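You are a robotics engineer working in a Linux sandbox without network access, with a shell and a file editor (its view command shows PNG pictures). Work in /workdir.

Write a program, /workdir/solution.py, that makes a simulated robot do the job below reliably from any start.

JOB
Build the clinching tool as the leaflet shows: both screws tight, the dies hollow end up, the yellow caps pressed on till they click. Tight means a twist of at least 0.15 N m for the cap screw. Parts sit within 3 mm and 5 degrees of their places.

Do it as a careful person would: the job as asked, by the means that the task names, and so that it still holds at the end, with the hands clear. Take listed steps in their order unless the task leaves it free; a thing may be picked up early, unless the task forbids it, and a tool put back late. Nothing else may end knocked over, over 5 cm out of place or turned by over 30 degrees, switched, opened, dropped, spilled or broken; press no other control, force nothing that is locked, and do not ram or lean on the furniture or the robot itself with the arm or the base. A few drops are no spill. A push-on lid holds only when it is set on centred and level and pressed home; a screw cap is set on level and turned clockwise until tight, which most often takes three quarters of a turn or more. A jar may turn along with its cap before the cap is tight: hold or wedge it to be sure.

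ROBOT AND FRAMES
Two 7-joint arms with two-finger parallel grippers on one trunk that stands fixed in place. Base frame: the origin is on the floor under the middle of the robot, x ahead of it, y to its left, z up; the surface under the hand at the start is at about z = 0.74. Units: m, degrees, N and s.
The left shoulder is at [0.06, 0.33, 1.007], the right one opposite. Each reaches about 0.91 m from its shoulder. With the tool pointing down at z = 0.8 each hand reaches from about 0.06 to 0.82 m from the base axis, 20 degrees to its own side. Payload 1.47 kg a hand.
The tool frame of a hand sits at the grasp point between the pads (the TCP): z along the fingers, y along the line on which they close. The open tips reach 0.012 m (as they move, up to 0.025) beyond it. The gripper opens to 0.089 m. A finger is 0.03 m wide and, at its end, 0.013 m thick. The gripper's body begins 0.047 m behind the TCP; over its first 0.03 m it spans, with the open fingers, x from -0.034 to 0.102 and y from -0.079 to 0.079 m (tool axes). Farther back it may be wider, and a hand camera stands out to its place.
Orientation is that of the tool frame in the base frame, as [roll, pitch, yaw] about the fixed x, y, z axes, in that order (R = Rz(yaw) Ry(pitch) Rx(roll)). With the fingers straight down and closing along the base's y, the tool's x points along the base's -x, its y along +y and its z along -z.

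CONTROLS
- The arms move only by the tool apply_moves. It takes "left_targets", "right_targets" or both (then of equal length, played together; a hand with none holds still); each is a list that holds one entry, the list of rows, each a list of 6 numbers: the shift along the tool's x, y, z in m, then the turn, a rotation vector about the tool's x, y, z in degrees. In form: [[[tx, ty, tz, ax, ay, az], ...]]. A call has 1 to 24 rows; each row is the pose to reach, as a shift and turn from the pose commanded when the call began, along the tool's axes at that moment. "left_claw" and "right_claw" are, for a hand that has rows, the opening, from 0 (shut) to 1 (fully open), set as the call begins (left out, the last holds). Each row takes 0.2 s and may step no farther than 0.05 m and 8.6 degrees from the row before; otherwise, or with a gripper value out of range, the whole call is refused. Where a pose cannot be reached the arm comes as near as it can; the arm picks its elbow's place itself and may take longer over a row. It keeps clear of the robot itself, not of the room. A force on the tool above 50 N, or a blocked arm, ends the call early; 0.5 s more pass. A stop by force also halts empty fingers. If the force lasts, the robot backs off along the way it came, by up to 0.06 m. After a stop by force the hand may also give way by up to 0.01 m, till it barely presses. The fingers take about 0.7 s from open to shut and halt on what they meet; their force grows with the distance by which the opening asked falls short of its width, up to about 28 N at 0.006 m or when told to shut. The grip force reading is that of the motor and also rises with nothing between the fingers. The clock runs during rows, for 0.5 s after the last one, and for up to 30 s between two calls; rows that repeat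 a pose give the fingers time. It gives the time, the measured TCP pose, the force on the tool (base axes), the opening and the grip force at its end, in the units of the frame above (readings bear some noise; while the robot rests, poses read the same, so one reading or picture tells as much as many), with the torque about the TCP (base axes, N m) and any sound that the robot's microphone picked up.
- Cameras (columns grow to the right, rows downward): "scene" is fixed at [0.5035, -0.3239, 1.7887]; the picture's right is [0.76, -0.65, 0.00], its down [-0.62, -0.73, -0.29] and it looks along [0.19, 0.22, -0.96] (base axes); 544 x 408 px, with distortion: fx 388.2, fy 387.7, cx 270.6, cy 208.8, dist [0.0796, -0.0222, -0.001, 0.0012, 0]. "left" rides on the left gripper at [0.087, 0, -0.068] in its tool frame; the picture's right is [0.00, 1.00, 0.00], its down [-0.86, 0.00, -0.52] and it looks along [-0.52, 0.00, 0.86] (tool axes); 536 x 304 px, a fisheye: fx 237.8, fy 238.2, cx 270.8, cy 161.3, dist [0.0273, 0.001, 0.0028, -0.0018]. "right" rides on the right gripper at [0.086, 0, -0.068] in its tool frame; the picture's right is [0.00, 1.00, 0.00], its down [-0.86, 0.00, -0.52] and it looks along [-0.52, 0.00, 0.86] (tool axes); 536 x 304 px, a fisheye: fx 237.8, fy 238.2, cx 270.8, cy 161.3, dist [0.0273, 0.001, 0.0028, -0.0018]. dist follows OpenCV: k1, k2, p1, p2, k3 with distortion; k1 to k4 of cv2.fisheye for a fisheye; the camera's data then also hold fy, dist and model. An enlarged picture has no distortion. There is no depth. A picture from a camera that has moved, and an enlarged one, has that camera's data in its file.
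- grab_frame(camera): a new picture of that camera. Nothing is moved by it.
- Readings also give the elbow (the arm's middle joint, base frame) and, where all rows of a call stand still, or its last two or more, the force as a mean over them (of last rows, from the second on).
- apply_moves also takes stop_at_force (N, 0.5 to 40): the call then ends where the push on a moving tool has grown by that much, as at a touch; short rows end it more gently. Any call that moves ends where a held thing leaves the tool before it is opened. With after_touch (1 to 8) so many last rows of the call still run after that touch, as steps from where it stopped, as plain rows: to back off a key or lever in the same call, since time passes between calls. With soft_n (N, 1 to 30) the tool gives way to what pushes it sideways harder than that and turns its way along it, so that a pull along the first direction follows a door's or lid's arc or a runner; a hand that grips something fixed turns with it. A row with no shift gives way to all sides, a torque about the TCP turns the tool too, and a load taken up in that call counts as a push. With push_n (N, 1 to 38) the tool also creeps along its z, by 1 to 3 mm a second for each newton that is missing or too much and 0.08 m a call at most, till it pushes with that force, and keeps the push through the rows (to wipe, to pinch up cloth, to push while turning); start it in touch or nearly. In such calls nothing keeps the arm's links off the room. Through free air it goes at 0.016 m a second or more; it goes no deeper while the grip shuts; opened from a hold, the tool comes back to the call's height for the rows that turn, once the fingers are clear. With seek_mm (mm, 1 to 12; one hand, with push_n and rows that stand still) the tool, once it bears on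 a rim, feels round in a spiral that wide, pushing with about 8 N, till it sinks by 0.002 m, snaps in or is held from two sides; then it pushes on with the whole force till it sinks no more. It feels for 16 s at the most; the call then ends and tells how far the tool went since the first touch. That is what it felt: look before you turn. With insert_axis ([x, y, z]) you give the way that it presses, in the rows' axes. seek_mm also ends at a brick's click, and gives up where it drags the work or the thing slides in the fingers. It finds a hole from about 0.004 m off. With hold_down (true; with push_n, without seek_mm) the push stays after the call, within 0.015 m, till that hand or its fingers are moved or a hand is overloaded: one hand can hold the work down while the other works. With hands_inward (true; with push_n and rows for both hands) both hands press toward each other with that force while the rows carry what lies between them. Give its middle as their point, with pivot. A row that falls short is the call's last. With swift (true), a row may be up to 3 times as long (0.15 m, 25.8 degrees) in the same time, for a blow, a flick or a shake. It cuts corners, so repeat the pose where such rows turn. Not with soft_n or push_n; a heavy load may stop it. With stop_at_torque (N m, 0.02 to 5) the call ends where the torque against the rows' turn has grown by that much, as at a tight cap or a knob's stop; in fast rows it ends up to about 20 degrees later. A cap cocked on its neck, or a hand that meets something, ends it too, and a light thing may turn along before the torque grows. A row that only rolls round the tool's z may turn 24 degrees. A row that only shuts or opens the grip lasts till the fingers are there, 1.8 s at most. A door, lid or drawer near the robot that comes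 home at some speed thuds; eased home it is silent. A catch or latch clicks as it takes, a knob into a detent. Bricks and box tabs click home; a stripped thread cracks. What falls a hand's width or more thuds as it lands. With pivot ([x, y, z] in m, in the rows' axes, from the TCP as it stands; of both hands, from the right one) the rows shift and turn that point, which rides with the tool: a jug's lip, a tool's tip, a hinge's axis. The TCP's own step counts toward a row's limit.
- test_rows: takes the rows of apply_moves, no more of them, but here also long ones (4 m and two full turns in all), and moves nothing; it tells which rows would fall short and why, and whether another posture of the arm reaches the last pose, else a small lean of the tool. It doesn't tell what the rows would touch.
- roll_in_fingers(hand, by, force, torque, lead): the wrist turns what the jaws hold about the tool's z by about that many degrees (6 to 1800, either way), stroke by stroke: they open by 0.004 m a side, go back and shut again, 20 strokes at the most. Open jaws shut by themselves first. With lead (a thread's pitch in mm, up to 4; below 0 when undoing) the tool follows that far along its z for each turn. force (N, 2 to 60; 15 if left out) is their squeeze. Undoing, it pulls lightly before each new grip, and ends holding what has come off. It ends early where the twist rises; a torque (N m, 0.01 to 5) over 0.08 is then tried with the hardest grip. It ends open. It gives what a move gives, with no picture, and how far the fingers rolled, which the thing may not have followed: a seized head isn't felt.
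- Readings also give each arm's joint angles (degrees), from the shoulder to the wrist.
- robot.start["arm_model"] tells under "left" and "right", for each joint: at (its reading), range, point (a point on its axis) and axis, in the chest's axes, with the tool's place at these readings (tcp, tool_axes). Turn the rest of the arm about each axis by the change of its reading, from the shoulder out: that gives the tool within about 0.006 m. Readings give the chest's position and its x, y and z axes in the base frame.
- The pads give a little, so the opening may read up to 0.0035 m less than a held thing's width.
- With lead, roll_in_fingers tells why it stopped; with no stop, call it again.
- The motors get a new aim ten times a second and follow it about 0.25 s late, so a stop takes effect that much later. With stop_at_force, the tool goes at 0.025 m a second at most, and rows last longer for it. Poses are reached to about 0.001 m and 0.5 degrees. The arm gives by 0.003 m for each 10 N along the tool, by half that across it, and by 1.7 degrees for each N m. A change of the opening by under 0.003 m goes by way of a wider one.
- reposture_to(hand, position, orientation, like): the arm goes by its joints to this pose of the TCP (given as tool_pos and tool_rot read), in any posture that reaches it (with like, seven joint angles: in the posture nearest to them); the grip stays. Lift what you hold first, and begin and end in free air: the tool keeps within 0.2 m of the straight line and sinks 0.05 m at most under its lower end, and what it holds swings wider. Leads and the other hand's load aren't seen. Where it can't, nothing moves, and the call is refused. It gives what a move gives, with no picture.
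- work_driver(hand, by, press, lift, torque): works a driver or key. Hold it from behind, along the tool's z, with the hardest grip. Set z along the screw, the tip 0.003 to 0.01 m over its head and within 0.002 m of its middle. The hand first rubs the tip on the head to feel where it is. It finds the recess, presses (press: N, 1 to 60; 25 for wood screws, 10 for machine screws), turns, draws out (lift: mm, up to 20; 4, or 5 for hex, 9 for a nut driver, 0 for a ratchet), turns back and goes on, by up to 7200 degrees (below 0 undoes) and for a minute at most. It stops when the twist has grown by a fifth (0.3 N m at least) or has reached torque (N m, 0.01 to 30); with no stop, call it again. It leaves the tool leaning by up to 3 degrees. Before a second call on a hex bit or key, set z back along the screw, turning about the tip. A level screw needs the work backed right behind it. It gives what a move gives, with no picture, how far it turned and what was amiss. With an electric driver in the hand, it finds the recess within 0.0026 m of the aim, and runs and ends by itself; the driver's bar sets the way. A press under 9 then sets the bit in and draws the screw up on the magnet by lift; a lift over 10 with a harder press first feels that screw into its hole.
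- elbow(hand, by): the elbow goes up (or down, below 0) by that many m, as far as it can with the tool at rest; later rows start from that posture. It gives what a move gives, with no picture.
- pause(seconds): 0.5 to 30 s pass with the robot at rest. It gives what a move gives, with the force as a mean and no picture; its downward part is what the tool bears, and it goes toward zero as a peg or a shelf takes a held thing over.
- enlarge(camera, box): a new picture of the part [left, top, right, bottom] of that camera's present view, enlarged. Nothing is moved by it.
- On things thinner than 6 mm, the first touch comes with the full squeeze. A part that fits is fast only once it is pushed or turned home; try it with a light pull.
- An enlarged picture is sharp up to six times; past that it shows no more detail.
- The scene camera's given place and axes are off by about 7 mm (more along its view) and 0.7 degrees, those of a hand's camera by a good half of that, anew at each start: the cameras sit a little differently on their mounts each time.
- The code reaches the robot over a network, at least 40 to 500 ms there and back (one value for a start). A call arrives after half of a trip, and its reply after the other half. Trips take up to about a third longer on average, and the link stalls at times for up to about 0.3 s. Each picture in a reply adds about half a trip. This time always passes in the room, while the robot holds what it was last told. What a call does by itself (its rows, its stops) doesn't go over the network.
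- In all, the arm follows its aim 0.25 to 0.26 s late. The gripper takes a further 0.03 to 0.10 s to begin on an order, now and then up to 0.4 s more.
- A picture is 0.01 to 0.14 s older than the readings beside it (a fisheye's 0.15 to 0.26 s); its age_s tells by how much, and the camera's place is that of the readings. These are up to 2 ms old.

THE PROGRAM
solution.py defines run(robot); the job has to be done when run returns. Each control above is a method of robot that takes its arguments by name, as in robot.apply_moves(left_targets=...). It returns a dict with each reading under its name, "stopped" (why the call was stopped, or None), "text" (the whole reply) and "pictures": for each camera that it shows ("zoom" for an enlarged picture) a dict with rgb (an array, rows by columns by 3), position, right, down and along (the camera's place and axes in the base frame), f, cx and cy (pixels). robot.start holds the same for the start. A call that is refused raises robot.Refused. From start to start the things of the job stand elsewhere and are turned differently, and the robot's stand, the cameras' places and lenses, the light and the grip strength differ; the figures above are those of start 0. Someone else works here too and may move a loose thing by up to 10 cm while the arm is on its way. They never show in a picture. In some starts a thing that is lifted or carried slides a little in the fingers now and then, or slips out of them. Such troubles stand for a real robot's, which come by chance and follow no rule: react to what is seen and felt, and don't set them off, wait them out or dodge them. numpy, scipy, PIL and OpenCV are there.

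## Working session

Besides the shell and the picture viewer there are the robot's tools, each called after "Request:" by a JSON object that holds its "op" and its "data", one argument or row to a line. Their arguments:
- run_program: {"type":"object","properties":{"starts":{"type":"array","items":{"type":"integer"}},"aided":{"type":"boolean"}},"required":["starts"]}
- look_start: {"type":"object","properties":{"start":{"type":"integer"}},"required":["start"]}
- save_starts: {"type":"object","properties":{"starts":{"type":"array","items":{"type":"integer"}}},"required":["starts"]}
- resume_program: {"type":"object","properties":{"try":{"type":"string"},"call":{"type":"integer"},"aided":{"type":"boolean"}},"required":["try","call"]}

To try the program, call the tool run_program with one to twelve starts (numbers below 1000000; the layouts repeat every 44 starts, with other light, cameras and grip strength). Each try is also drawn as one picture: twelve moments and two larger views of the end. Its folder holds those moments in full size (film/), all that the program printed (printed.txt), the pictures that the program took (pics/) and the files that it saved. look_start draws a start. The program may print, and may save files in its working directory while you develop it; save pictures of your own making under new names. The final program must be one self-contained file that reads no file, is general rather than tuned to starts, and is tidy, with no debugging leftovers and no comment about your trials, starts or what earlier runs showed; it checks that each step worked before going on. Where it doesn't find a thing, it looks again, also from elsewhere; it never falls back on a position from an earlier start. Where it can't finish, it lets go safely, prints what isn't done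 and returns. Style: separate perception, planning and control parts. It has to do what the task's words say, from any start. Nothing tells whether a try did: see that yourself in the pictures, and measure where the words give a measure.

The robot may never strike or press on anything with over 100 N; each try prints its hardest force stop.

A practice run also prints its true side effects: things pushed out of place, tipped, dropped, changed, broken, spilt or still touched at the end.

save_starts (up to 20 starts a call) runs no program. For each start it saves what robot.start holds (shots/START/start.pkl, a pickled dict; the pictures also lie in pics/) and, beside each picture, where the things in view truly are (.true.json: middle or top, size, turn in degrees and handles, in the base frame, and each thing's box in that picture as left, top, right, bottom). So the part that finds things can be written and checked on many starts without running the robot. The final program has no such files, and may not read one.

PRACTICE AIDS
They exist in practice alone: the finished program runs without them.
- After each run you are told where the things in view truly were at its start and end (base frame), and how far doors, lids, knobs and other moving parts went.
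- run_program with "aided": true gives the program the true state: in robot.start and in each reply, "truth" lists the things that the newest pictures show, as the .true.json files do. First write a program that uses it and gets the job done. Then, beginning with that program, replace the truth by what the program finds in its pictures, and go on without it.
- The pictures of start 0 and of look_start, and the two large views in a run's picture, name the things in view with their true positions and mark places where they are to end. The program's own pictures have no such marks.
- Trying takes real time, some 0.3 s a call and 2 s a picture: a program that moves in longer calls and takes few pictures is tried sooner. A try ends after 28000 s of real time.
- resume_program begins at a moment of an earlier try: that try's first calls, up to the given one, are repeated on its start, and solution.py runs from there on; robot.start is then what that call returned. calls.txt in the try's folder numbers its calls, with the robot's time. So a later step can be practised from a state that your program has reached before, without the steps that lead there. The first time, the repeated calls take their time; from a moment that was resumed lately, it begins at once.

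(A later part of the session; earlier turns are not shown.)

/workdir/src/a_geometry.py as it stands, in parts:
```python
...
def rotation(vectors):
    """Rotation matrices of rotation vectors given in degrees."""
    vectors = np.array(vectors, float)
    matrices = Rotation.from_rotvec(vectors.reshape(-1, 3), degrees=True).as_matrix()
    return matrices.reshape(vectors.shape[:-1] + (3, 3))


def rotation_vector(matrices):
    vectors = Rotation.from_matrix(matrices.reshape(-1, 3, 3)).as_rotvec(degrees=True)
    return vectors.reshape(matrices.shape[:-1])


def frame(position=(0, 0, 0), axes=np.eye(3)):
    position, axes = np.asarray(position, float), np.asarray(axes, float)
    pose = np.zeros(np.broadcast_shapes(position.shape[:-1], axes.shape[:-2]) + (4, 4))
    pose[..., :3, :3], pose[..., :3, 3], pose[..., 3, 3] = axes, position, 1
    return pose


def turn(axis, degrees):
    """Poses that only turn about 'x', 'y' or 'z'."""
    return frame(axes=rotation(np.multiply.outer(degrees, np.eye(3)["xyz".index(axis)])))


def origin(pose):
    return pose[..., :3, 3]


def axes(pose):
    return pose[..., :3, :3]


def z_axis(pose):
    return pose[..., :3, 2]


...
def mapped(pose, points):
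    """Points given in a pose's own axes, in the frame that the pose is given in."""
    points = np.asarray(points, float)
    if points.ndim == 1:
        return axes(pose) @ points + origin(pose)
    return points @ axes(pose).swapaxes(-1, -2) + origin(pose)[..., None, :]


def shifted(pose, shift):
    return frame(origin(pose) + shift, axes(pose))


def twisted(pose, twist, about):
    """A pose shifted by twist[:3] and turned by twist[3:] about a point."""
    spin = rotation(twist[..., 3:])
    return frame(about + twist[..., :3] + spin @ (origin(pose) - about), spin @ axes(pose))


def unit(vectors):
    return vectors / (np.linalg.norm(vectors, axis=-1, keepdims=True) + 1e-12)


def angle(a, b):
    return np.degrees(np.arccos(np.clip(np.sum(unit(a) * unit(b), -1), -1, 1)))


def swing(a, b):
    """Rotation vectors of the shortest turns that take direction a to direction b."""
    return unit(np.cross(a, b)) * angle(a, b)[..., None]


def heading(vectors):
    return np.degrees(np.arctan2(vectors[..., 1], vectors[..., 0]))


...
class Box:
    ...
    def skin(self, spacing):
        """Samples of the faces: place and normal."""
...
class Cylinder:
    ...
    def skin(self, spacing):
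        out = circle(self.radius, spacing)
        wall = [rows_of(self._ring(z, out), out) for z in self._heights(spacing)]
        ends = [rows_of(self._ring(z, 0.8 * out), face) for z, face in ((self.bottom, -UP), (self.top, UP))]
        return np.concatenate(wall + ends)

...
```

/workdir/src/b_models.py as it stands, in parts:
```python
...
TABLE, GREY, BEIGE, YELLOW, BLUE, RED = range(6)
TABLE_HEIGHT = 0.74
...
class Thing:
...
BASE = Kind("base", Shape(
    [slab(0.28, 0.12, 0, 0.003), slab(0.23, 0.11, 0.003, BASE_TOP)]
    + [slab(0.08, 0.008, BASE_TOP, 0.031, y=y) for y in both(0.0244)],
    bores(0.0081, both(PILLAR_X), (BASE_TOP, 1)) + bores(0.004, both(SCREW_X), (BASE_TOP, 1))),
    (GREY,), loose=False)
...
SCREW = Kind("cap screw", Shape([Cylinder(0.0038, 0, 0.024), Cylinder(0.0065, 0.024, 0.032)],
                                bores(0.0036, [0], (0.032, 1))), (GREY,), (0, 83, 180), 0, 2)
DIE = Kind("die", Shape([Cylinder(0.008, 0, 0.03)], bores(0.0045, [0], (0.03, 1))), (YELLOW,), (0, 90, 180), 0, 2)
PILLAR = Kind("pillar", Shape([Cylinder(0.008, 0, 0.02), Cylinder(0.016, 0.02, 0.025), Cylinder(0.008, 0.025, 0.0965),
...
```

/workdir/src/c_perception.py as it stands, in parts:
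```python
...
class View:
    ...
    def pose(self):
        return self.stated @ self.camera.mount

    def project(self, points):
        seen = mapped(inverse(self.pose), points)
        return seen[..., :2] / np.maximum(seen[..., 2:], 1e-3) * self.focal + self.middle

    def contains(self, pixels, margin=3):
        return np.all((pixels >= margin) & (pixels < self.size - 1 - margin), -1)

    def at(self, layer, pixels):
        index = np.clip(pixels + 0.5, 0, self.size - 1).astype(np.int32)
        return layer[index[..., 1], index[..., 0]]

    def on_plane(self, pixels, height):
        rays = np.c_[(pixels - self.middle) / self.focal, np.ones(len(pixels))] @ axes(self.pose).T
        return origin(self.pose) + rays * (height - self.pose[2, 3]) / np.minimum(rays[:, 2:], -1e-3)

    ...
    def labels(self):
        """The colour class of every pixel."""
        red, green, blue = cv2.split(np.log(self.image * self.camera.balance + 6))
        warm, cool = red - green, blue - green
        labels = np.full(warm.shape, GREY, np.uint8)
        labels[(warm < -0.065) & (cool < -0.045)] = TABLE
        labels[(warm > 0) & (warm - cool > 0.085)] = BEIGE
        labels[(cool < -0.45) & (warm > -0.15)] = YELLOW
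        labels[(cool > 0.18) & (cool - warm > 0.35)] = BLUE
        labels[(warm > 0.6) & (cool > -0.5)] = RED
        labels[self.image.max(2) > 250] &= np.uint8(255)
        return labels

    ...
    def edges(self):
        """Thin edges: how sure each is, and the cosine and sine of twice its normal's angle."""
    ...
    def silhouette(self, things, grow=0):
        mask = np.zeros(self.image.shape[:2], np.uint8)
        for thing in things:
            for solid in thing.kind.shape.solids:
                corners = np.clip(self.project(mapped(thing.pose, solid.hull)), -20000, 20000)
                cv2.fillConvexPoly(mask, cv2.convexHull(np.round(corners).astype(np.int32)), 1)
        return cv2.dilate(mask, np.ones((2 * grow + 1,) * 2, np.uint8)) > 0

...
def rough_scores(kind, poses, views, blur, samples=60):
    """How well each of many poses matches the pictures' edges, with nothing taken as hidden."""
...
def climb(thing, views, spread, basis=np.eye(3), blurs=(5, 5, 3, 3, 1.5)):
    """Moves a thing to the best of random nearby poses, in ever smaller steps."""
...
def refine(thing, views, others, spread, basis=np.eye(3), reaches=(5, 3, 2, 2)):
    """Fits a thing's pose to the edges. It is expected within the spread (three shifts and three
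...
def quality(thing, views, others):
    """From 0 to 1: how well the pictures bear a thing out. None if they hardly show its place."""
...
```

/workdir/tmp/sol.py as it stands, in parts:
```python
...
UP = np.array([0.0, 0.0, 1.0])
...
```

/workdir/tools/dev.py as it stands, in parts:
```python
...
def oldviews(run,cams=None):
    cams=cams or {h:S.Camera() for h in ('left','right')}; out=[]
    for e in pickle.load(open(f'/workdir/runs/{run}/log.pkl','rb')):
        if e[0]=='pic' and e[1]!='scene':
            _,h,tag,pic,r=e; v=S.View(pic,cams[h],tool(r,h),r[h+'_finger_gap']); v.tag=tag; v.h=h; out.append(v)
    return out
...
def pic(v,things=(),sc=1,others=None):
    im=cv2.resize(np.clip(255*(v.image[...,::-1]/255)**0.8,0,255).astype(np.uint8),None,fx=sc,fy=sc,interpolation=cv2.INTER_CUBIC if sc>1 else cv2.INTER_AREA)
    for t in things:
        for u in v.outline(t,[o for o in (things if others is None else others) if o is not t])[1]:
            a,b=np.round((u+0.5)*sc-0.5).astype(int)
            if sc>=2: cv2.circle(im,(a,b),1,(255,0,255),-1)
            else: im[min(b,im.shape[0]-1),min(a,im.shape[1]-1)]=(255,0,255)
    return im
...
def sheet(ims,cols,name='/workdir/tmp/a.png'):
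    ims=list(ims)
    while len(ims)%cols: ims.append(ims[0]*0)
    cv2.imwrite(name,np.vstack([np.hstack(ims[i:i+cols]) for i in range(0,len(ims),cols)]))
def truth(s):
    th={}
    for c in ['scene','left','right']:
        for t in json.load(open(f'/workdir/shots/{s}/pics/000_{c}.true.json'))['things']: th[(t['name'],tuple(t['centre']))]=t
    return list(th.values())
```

View /workdir/tmp/a.png

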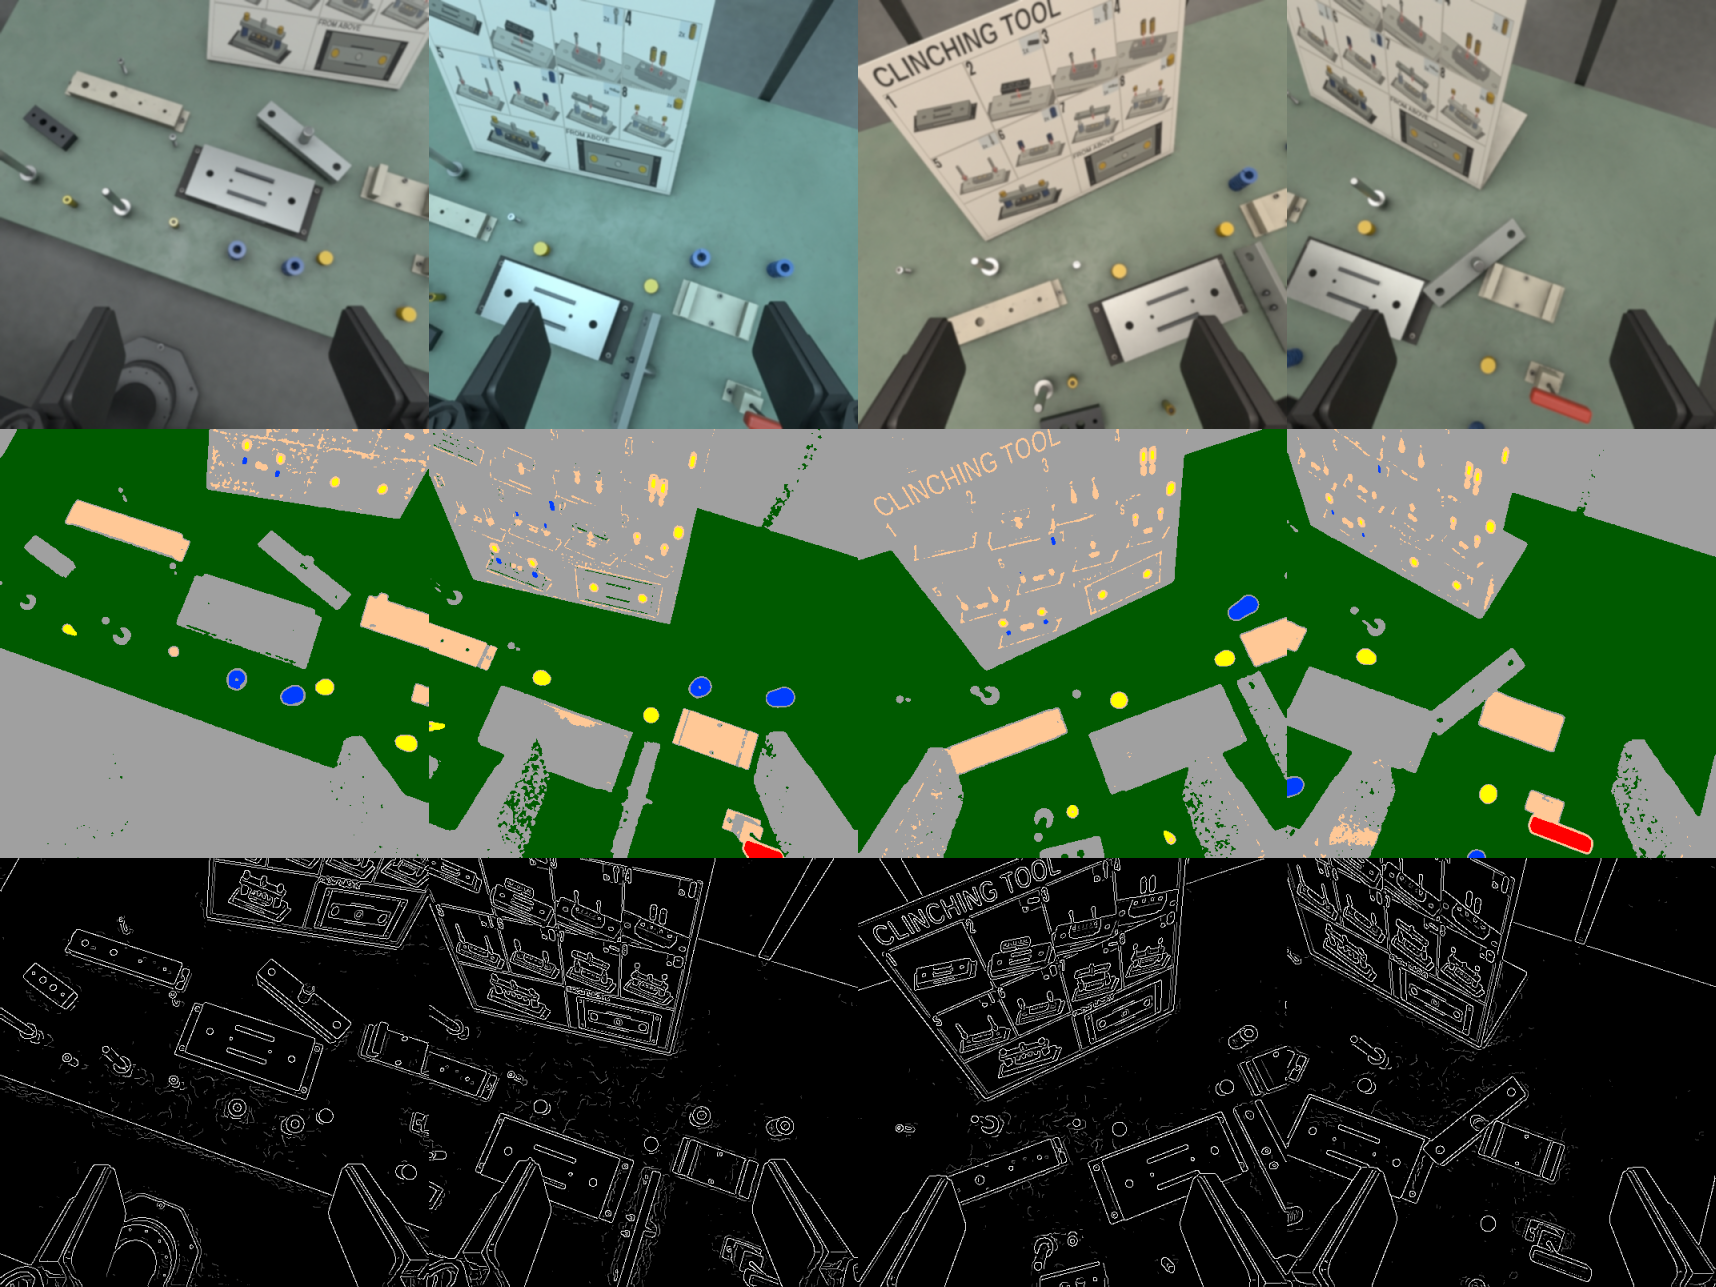

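```bash
cd /workdir; python - <<'E'
import re
p='src/c_perception.py'; s=open(p).read()
s=s.replace("""        labels[(warm > 0) & (warm - cool > 0.085)] = BEIGE
""","""        labels[(warm > 0) & (warm - cool > 0.085)] = BEIGE
""").replace("        labels[self.image.max(2) > 250] &= np.uint8(255)\n","")
s+='''def table_outline(views):
    """The convex outline of the bench top, in the plan."""
    x, y = np.meshgrid(np.arange(0.1, 1.4, 0.01), np.arange(-1, 1, 0.01))
    grid = np.dstack([x, y, np.full(x.shape, TABLE_HEIGHT)])
    green = np.zeros(x.shape, np.uint8)
    for view in views:
        pixels = view.project(grid)
        solid = cv2.morphologyEx(np.uint8(view.labels == TABLE), cv2.MORPH_OPEN, np.ones((7, 7), np.uint8))
        green |= view.at(solid, pixels) & view.contains(pixels)
    _, patches, sizes, _ = cv2.connectedComponentsWithStats(green)
    largest = 1 + np.argmax(sizes[1:, cv2.CC_STAT_AREA])
    return cv2.convexHull(grid[patches == largest, :2].astype(np.float32))[:, 0].astype(float)


def inside(outline, points):
    """How far within a convex outline the points lie, in the plan."""
    inward = unit(np.roll(outline, -1, 0) - outline)[:, ::-1] * [-1, 1]
    return np.min(points[..., :2] @ inward.T - np.sum(outline * inward, 1), -1)


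def resting(kind, roll, yaws, level):
    """Poses of a thing that lies on a level surface, with its middle over the frame's origin."""
    poses = turn("z", yaws) @ turn("x", roll)
    lift = level - mapped(turn("x", roll), kind.shape.hull)[:, 2].min()
    return shifted(poses, lift * UP - mapped(poses, kind.shape.centre) * [1, 1, 0])


def guesses(kind, views, known, where, level):
    """Poses at which a thing of this kind would cover pixels that nothing known accounts for."""
    pitch = np.clip(kind.shape.radius / 22, 0.002, 0.014)
    layers = []
    for view in views:
        likely = np.isin(view.labels, kind.colours)
        if GREY in kind.colours:
            likely |= cv2.dilate(np.uint8(view.edges[..., 0] > 0.7), np.ones((5, 5), np.uint8)) > 0
        likely = cv2.morphologyEx(np.uint8(likely), cv2.MORPH_CLOSE, np.ones((7, 7), np.uint8)) > 0
        masking = [thing for thing in known if mapped(thing.pose, thing.kind.shape.hull)[:, 2].max() > level + 0.002]
        hidden = view.silhouette([view.fingers, *masking], 3)
        layers.append(np.where(hidden, np.nan, likely).astype(np.float32))

    def agreement(points):
        votes, voters = 0, 0
        for view, layer in zip(views, layers):
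            pixels = view.project(points)
            vote = np.where(view.contains(pixels), view.at(layer, pixels), np.nan)
            votes, voters = votes + np.nansum(vote, -1), voters + np.isfinite(vote).sum(-1)
        return votes / (voters + 0.1 * points.shape[-2])

    probes = kind.shape.skin[::len(kind.shape.skin) // 14, 0]
    for roll in kind.rolls:
        span = 360 if roll % 180 else kind.period or 1
        stances = resting(kind, roll, np.arange(0, span, np.degrees(2 * pitch / kind.shape.radius)), level)
        height = mapped(stances[0], kind.shape.centre)[2]
        spots = np.concatenate([view.on_plane(np.argwhere(layer == 1)[:, ::-1], height)
                                for view, layer in zip(views, layers)])
        cells = np.unique(np.round(spots[:, :2] / pitch) @ [1, 1j])
        spots = np.c_[cells.real * pitch, cells.imag * pitch, np.full(len(cells), height)]
        spots = spots[where(spots)]
        spots = spots[agreement(spots[:, None]) > 0.6]
        if len(spots):
            spots = spots[::len(spots) * len(stances) // 150000 + 1] * [1, 1, 0]
            cover = agreement((mapped(stances, probes) + spots[:, None, None]).astype(np.float32)).ravel()
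            best = np.argsort(-cover)[:6000]
            spot, stance = np.divmod(best[cover[best] > 0.45], len(stances))
            if len(spot):
                yield shifted(stances[stance], spots[spot])


def settle(thing, views, others, level):
    """Refines a rough pose, and uses that things which stand or lie on a surface touch it."""
    shape = thing.kind.shape
    if thing.kind.loose:
        sway = min(10, np.degrees(0.012 / shape.radius))
        climb(thing, views, np.array([0.002, 0.002, 0.001 + shape.radius / 20, sway, sway, 3]))
        refine(thing, views, others, [0.005, 0.005, 0.003, sway, sway, 10], reaches=(3, 2, 2))
        end = np.copysign(UP, z_axis(thing.pose))
        if angle(z_axis(thing.pose), end) > np.degrees(0.0025 / shape.radius):
            return
        thing.pose = twisted(thing.pose, np.r_[0, 0, 0, swing(z_axis(thing.pose), end)], thing.centre)
        above = mapped(thing.pose, shape.hull)[:, 2].min() - level
        if abs(above) > 0.002:
            return
        thing.pose = shifted(thing.pose, -above * UP)
    else:
        climb(thing, views, np.array([1, 1, 0, 0, 0, 0]) * shape.radius / 30 + [0, 0, 0, 0, 0, 2])
    refine(thing, views, others, [0.005, 0.005, 1e-5, 0.001, 0.001, 10], reaches=(3, 2))


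def search(kind, views, known, where, level, tries=4):
    """The best supported thing of a kind on a level surface, and its quality."""
    rough = []
    for poses in guesses(kind, views, known, where, level):
        scores = rough_scores(kind, poses, views, 3 if kind.shape.radius > 0.04 else 1.5)
        centres = mapped(poses, kind.shape.centre)
        for _ in range(tries):
            best = np.argmax(scores)
            rough.append((scores[best], Thing(kind, poses[best])))
            scores[np.linalg.norm(centres - centres[best], axis=1) < 0.25 * kind.shape.radius] = -1
    rough.sort(key=lambda entry: -entry[0])
    results = [(0, None)]
    for score, thing in rough[:tries + len(kind.rolls)]:
        if score > max(0.05, 0.5 * rough[0][0]):
            near = [view for view in views if view.contains(view.project(thing.centre), -40)]
            settle(thing, near, known, level)
            results.append((quality(thing, near, known) or 0, thing))
    return max(results, key=lambda entry: entry[0])


def calibrate(base, views, others):
    """Finds the base's pose and how each camera truly sits, from several views of the base."""
    cameras = list(dict.fromkeys(view.camera for view in views))
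    for reaches in ((24, 16, 10, 6, 3, 2), (6, 3, 2), (2, 2)):
        size = 6 + 6 * len(cameras)
        normal = np.diag(np.r_[0.02, 0.02, 0.003, 0.01, 0.01, 5, np.tile([0.004] * 3 + [0.6] * 3, len(cameras))] ** -2.0)
        target = np.zeros(size)
        for view in views:
            seen = Thing(BASE, base.pose)
            information = refine(seen, [view], others, [0.01, 0.01, 0.01, 1.5, 1.5, 3], reaches=reaches)
            offset = np.r_[seen.centre - base.centre, rotation_vector(axes(seen.pose) @ axes(base.pose).T)]
            # A camera that sits otherwise than assumed shows the base moved the opposite way.
            lever = np.radians(np.cross(np.eye(3), base.centre - origin(view.pose))).T
            mounting = np.block([[np.eye(3), lever], [np.zeros((3, 3)), np.eye(3)]]) @ np.kron(np.eye(2), axes(view.pose))
            design = np.zeros((6, size))
            column = 6 + 6 * cameras.index(view.camera)
            design[:, :6], design[:, column:column + 6] = np.eye(6), -mounting
            jitter = mounting @ np.diag(np.repeat([0.00015, 0.02], 3) ** 2) @ mounting.T
            weight = information @ np.linalg.inv(np.eye(6) + jitter @ information)
            normal += design.T @ weight @ design
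            target += design.T @ weight @ offset
        step = np.linalg.solve(normal, target)
        base.pose = twisted(base.pose, step[:6], base.centre)
        for camera, change in zip(cameras, step[6:].reshape(-1, 6)):
            camera.mount = camera.mount @ frame(change[:3], rotation(change[3:]))


'''
open(p,'w').write(s)
p='src/b_models.py'; s=open(p).read()
s=s.replace("(0.03, 1))), (YELLOW,)","(0.03, 1))), (YELLOW, BEIGE)").replace("(0, 83, 180)","(0, 35, 83, 180)")
open(p,'w').write(s)
E
cat > tmp/t.py <<'E'
exec(open('/workdir/tools/dev.py').read())
ims=[]
for s in (0,1,2,3,5,6,7,9,12,13,17,19):
    V=oldviews(f'015_start{s}'); V=[V[0],V[2]]; t0=time.time()
    tab=S.table_outline(V); known=[]; line=''
    for k in (S.LEAFLET,S.BASE):
        q,t=S.search(k,V,known,lambda p:S.inside(tab,p)>0.03,0.74); known.append(t)
        line+=f'{k.name} q{q:.2f} {S.origin(t.pose)[:2]} {S.heading(t.pose[:3,0]):.1f} t{time.time()-t0:.1f} | '
    tr={t['name']:t for t in truth(s)}
    print(s,line,np.array(tr['t-handle hex key']['centre'][:2])+[.03,.382] if 't-handle hex key' in tr else '',tr.get('leaflet',{}).get('centre'),tab.min(0),tab.max(0))
    im=pic(V[0],known); cv2.polylines(im,[V[0].project(np.c_[tab,tab[:,0]*0+.74]).astype(np.int32)],True,(0,255,255)); ims.append(im[:430])
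sheet(ims[::2],3)
E
python tmp/t.py
```

```text
0 leaflet q0.75 [ 1.1169 -0.1679] -79.9 t2.5 | base q0.65 [ 0.7235 -0.1578] 90.0 t3.5 |  [ 0.72 -0.15] None [ 0.5  -0.83] [1.29 0.51]
1 leaflet q0.61 [ 0.8054 -0.0299] -89.8 t1.2 | base q0.53 [0.4754 0.1021] 90.8 t2.1 |  [0.47 0.1 ] None [ 0.25 -0.55] [1.05 0.76]
2 leaflet q0.77 [ 0.9733 -0.0248] -109.0 t1.2 | base q0.83 [0.6213 0.0521] 89.9 t2.1 |  [0.62 0.05] None [ 0.4  -0.61] [1.19 0.71]
3 leaflet q0.63 [0.9033 0.1099] -95.4 t1.0 | base q0.68 [0.5191 0.0454] 90.4 t3.5 |  [0.52 0.05] None [ 0.3 -0.6] [1.08 0.71]
5 leaflet q0.74 [0.7542 0.1144] -81.7 t1.4 | base q0.82 [0.419 0.004] 90.2 t3.5 |  [0.42 0.  ] [0.758, 0.11, 0.873] [ 0.19 -0.64] [0.98 0.66]
6 leaflet q0.51 [0.8146 0.1887] -89.3 t3.2 | base q0.70 [0.4243 0.1482] 90.1 t4.1 |  [0.42 0.15] [0.799, 0.179, 0.873] [ 0.2  -0.49] [1.   0.84]
7 leaflet q0.78 [0.8237 0.2032] -107.4 t1.5 | base q0.72 [0.47   0.0992] 89.9 t2.9 |  [0.47 0.1 ] None [ 0.25 -0.55] [1.03 0.75]
9 leaflet q0.57 [ 0.8323 -0.0521] -86.9 t2.4 | base q0.60 [0.4677 0.0019] 90.1 t4.0 |  [0.47 0.  ] [0.831, -0.055, 0.873] [ 0.24 -0.65] [1.04 0.66]
12 leaflet q0.71 [0.8171 0.1478] -99.4 t3.3 | base q0.80 [0.4209 0.1017] 90.0 t4.5 |  [0.42 0.1 ] None [ 0.19 -0.56] [0.99 0.76]
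13 leaflet q0.72 [ 0.8015 -0.0366] -88.5 t1.8 | base q0.65 [0.4155 0.0512] 90.4 t2.8 |  [0.42 0.05] [0.801, -0.036, 0.873] [ 0.19 -0.6 ] [0.99 0.71]
17 leaflet q0.69 [0.7864 0.082 ] -83.8 t1.6 | base q0.69 [ 0.4221 -0.0027] 90.8 t2.8 |  [0.42 0.  ] None [ 0.2  -0.66] [0.99 0.66]
19 leaflet q0.72 [0.9249 0.0104] -80.1 t2.1 | base q0.83 [0.5725 0.0056] 90.1 t3.1 |  [0.57 0.  ] None [ 0.33 -0.64] [1.13 0.66]
```

View /workdir/tmp/a.png

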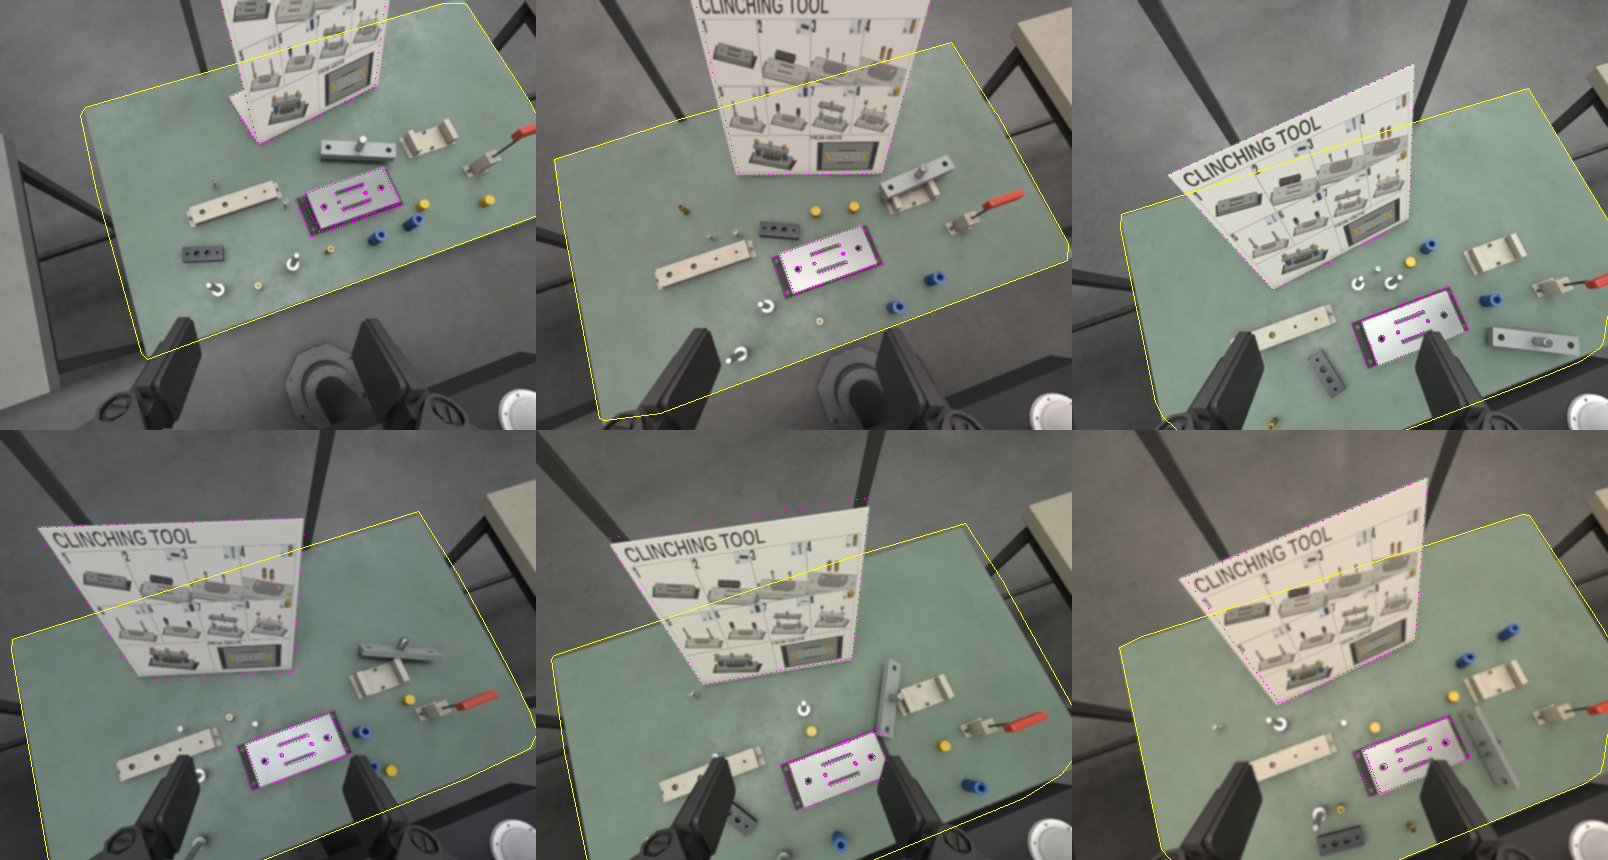

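```bash
cd /workdir; ls; ls src tools; wc -l src/*.py; cat src/a_geometry.py
```

```text
pics
runs
shots
solution.py
src
start0
tmp
tools
src:
a_geometry.py
b_models.py
c_perception.py

tools:
dev.py
explib.py
meas.py
montage.py
tab.py
  251 src/a_geometry.py
  105 src/b_models.py
  355 src/c_perception.py
  711 total
"""Builds the clinching tool with two arms and their hand cameras.

The file has five parts: geometry, models of the things, perception, planning and control.
Lengths are in metres and angles in degrees. A pose is a 4 x 4 matrix in the base frame, and
most functions also take stacks of poses.
"""
from dataclasses import dataclass, field
from functools import cached_property, lru_cache

import cv2
import numpy as np
from scipy.spatial import cKDTree
from scipy.spatial.transform import Rotation

# ======================================================================================
# Geometry
# ======================================================================================

UP = np.array([0.0, 0.0, 1.0])


def rotation(vectors):
    """Rotation matrices of rotation vectors given in degrees."""
    vectors = np.array(vectors, float)
    matrices = Rotation.from_rotvec(vectors.reshape(-1, 3), degrees=True).as_matrix()
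    return matrices.reshape(vectors.shape[:-1] + (3, 3))


def rotation_vector(matrices):
    vectors = Rotation.from_matrix(matrices.reshape(-1, 3, 3)).as_rotvec(degrees=True)
    return vectors.reshape(matrices.shape[:-1])


def frame(position=(0, 0, 0), axes=np.eye(3)):
    position, axes = np.asarray(position, float), np.asarray(axes, float)
    pose = np.zeros(np.broadcast_shapes(position.shape[:-1], axes.shape[:-2]) + (4, 4))
    pose[..., :3, :3], pose[..., :3, 3], pose[..., 3, 3] = axes, position, 1
    return pose


def turn(axis, degrees):
    """Poses that only turn about 'x', 'y' or 'z'."""
    return frame(axes=rotation(np.multiply.outer(degrees, np.eye(3)["xyz".index(axis)])))


def origin(pose):
    return pose[..., :3, 3]


def axes(pose):
    return pose[..., :3, :3]


def z_axis(pose):
    return pose[..., :3, 2]


def inverse(pose):
    back = axes(pose).swapaxes(-1, -2)
    return frame(-(back @ origin(pose)[..., None])[..., 0], back)


def mapped(pose, points):
    """Points given in a pose's own axes, in the frame that the pose is given in."""
    points = np.asarray(points, float)
    if points.ndim == 1:
        return axes(pose) @ points + origin(pose)
    return points @ axes(pose).swapaxes(-1, -2) + origin(pose)[..., None, :]


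def shifted(pose, shift):
    return frame(origin(pose) + shift, axes(pose))


def twisted(pose, twist, about):
    """A pose shifted by twist[:3] and turned by twist[3:] about a point."""
    spin = rotation(twist[..., 3:])
    return frame(about + twist[..., :3] + spin @ (origin(pose) - about), spin @ axes(pose))


def unit(vectors):
    return vectors / (np.linalg.norm(vectors, axis=-1, keepdims=True) + 1e-12)


def angle(a, b):
    return np.degrees(np.arccos(np.clip(np.sum(unit(a) * unit(b), -1), -1, 1)))


def swing(a, b):
    """Rotation vectors of the shortest turns that take direction a to direction b."""
    return unit(np.cross(a, b)) * angle(a, b)[..., None]


def heading(vectors):
    return np.degrees(np.arctan2(vectors[..., 1], vectors[..., 0]))


def wrapped(degrees):
    return (degrees + 180) % 360 - 180


def ticks(length, spacing, least=1):
    """Evenly spread fractions of a length, about a spacing apart."""
    count = max(least, round(length / spacing))
    return (np.arange(count) + 0.5) / count


def circle(radius, spacing):
    """Unit vectors round the z axis."""
    phase = 2 * np.pi * ticks(2 * np.pi * radius, spacing, 14)
    return np.stack([np.cos(phase), np.sin(phase), 0 * phase], 1)


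def rows_of(*columns):
    """Samples as one array of (sample, quantity, xyz)."""
    return np.stack(np.broadcast_arrays(*columns), 1)


class Box:
    """A solid between two corners, optionally moved as a whole."""

    def __init__(self, low, high, pose=frame()):
        self.half = np.abs(np.subtract(high, low)) / 2
        self.pose = pose @ frame(np.add(low, high) / 2)
        self.back = inverse(self.pose)
        signs = np.array([[x, y, z] for x in (-1, 1) for y in (-1, 1) for z in (-1, 1)])
        self.hull = mapped(self.pose, signs * self.half)

    def _placed(self, samples):
        samples = np.concatenate(samples) @ axes(self.pose).T
        samples[:, 0] += origin(self.pose)
        return samples

    def creases(self, spacing):
        """Samples of the edges: place, direction and the normals of the two faces."""
        samples = []
        for i in range(3):
            along, first, second = np.roll(np.eye(3), -i, 0)
            run = np.outer(2 * ticks(2 * self.half[i], spacing) - 1, along)
            samples += [rows_of((run + a + b) * self.half, along, a, b)
                        for a in (first, -first) for b in (second, -second)]
        return self._placed(samples)

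    def skin(self, spacing):
        """Samples of the faces: place and normal."""
        samples = []
        for i in range(3):
            normal, first, second = np.roll(np.eye(3), -i, 0)
            u, v = np.meshgrid(*(2 * ticks(2 * self.half @ side, spacing) - 1 for side in (first, second)))
            sheet = np.outer(u, first) + np.outer(v, second)
            samples += [rows_of((sheet + n) * self.half, n) for n in (normal, -normal)]
        return self._placed(samples)

    def distance(self, points):
        beyond = np.abs(mapped(self.back, points)) - self.half
        return np.linalg.norm(np.maximum(beyond, 0), axis=-1) + np.minimum(beyond.max(-1), 0)

    def crossing(self, points, eye, shrink):
        """Where the lines from the points to the eye enter and leave the solid."""
        points = mapped(self.back, points)
        rays = mapped(self.back, eye) - points + 1e-12
        ends = (np.array([[[-1]], [[1]]]) * (self.half - shrink) - points) / rays
        return ends.min(0).max(1), ends.max(0).min(1)


class Cylinder:
    """A solid round a line that is parallel to z."""

    def __init__(self, radius, bottom, top, x=0.0):
        self.radius, self.bottom, self.top = radius, bottom, top
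        self.foot = np.array([x, 0.0, 0.0])
        self.hull = np.concatenate([self._ring(z, circle(radius, 0.006)) for z in (bottom, top)])

    def _ring(self, z, outward):
        return self.foot + z * UP + self.radius * outward

    def _heights(self, spacing):
        return self.bottom + (self.top - self.bottom) * ticks(self.top - self.bottom, spacing)

    def creases(self, spacing):
        out = circle(self.radius, spacing)
        return np.concatenate([rows_of(self._ring(z, out), np.cross(UP, out), out, face)
                               for z, face in ((self.bottom, -UP), (self.top, UP))])

    def flanks(self, spacing):
        """Points of the axis, each with a signed radius: the side on which its outline lies."""
        return [[*(self.foot + z * UP), side * self.radius] for z in self._heights(spacing) for side in (-1, 1)]

    def skin(self, spacing):
        out = circle(self.radius, spacing)
        wall = [rows_of(self._ring(z, out), out) for z in self._heights(spacing)]
        ends = [rows_of(self._ring(z, 0.8 * out), face) for z, face in ((self.bottom, -UP), (self.top, UP))]
        return np.concatenate(wall + ends)

    def crossing(self, points, eye, shrink):
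        rays = eye - points + 1e-12
        flat, off = rays[:, :2], (points - self.foot)[:, :2]
        a, b = np.sum(flat * flat, 1), np.sum(flat * off, 1)
        root = np.sqrt(np.maximum(b * b - a * (np.sum(off * off, 1) - (self.radius - shrink) ** 2), 0))
        ends = (np.array([[self.bottom + shrink], [self.top - shrink]]) - points[:, 2]) / rays[:, 2]
        return np.maximum((-b - root) / a, ends.min(0)), np.minimum((-b + root) / a, ends.max(0))


class Shape:
    """Solids, and the rims of holes in them: (radius, x, z, +1 if it opens upward or -1)."""

    def __init__(self, solids, rims=()):
        self.solids = solids
        self.hull = np.concatenate([solid.hull for solid in solids])
        self.centre = (self.hull.min(0) + self.hull.max(0)) / 2
        self.radius = np.linalg.norm(self.hull - self.centre, axis=1).max()
        spacing = max(self.radius / 20, 0.0015)
        creases = [solid.creases(spacing) for solid in solids]
        for radius, x, z, facing in rims:
            out = circle(radius, spacing)
            creases.append(rows_of([x, 0, z] + radius * out, np.cross(UP, out), facing * UP, facing * UP))
        self.creases = np.concatenate(creases)
        flanks = [row for solid in solids if isinstance(solid, Cylinder) for row in solid.flanks(spacing)]
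        self.flanks = np.reshape(flanks, (-1, 4))
        self._spacing = max(self.radius / 18, 0.003)

    @cached_property
    def skin(self):
        return np.concatenate([solid.skin(self._spacing) for solid in self.solids])

    @cached_property
    def cloud(self):
        """Points all over the surface, for keeping clear of it."""
        return np.concatenate([self.skin[:, 0]] + [s.creases(self._spacing)[:, 0] for s in self.solids])

    def outline(self, eyes, every=1):
        """The edges as seen from each eye: places, directions and whether they face it."""
        creases, flanks = self.creases[::every], self.flanks[::every]
        facing = [eyes @ creases[:, k].T > np.sum(creases[:, k] * creases[:, 0], 1) for k in (2, 3)]
        toward = (eyes[:, None] - flanks[:, :3]) * [1, 1, 0]
        reach = np.linalg.norm(toward, axis=-1, keepdims=True) + 1e-9
        sine = np.minimum(np.abs(flanks[:, 3:]) / reach, 1)
        aside = toward[..., [1, 0, 2]] * [-1, 1, 0] * np.sqrt(1 - sine ** 2) * np.sign(flanks[:, 3:])
        sides = flanks[:, :3] + (toward * sine + aside) * np.abs(flanks[:, 3:]) / reach
        points = np.concatenate([np.broadcast_to(creases[:, 0], (len(eyes), len(creases), 3)), sides], 1)
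        directions = np.concatenate([creases[:, 1], np.tile(UP, (len(flanks), 1))])
        return points, directions, np.concatenate([facing[0] | facing[1], sine[..., 0] < 0.7], 1)

    def hides(self, points, eye):
        hidden = np.zeros(len(points), bool)
        for solid in self.solids:
            enter, leave = solid.crossing(points, eye, 0.0002)
            hidden |= (leave > np.maximum(enter, 0) + 1e-9) & (enter < 1)
        return hidden
```

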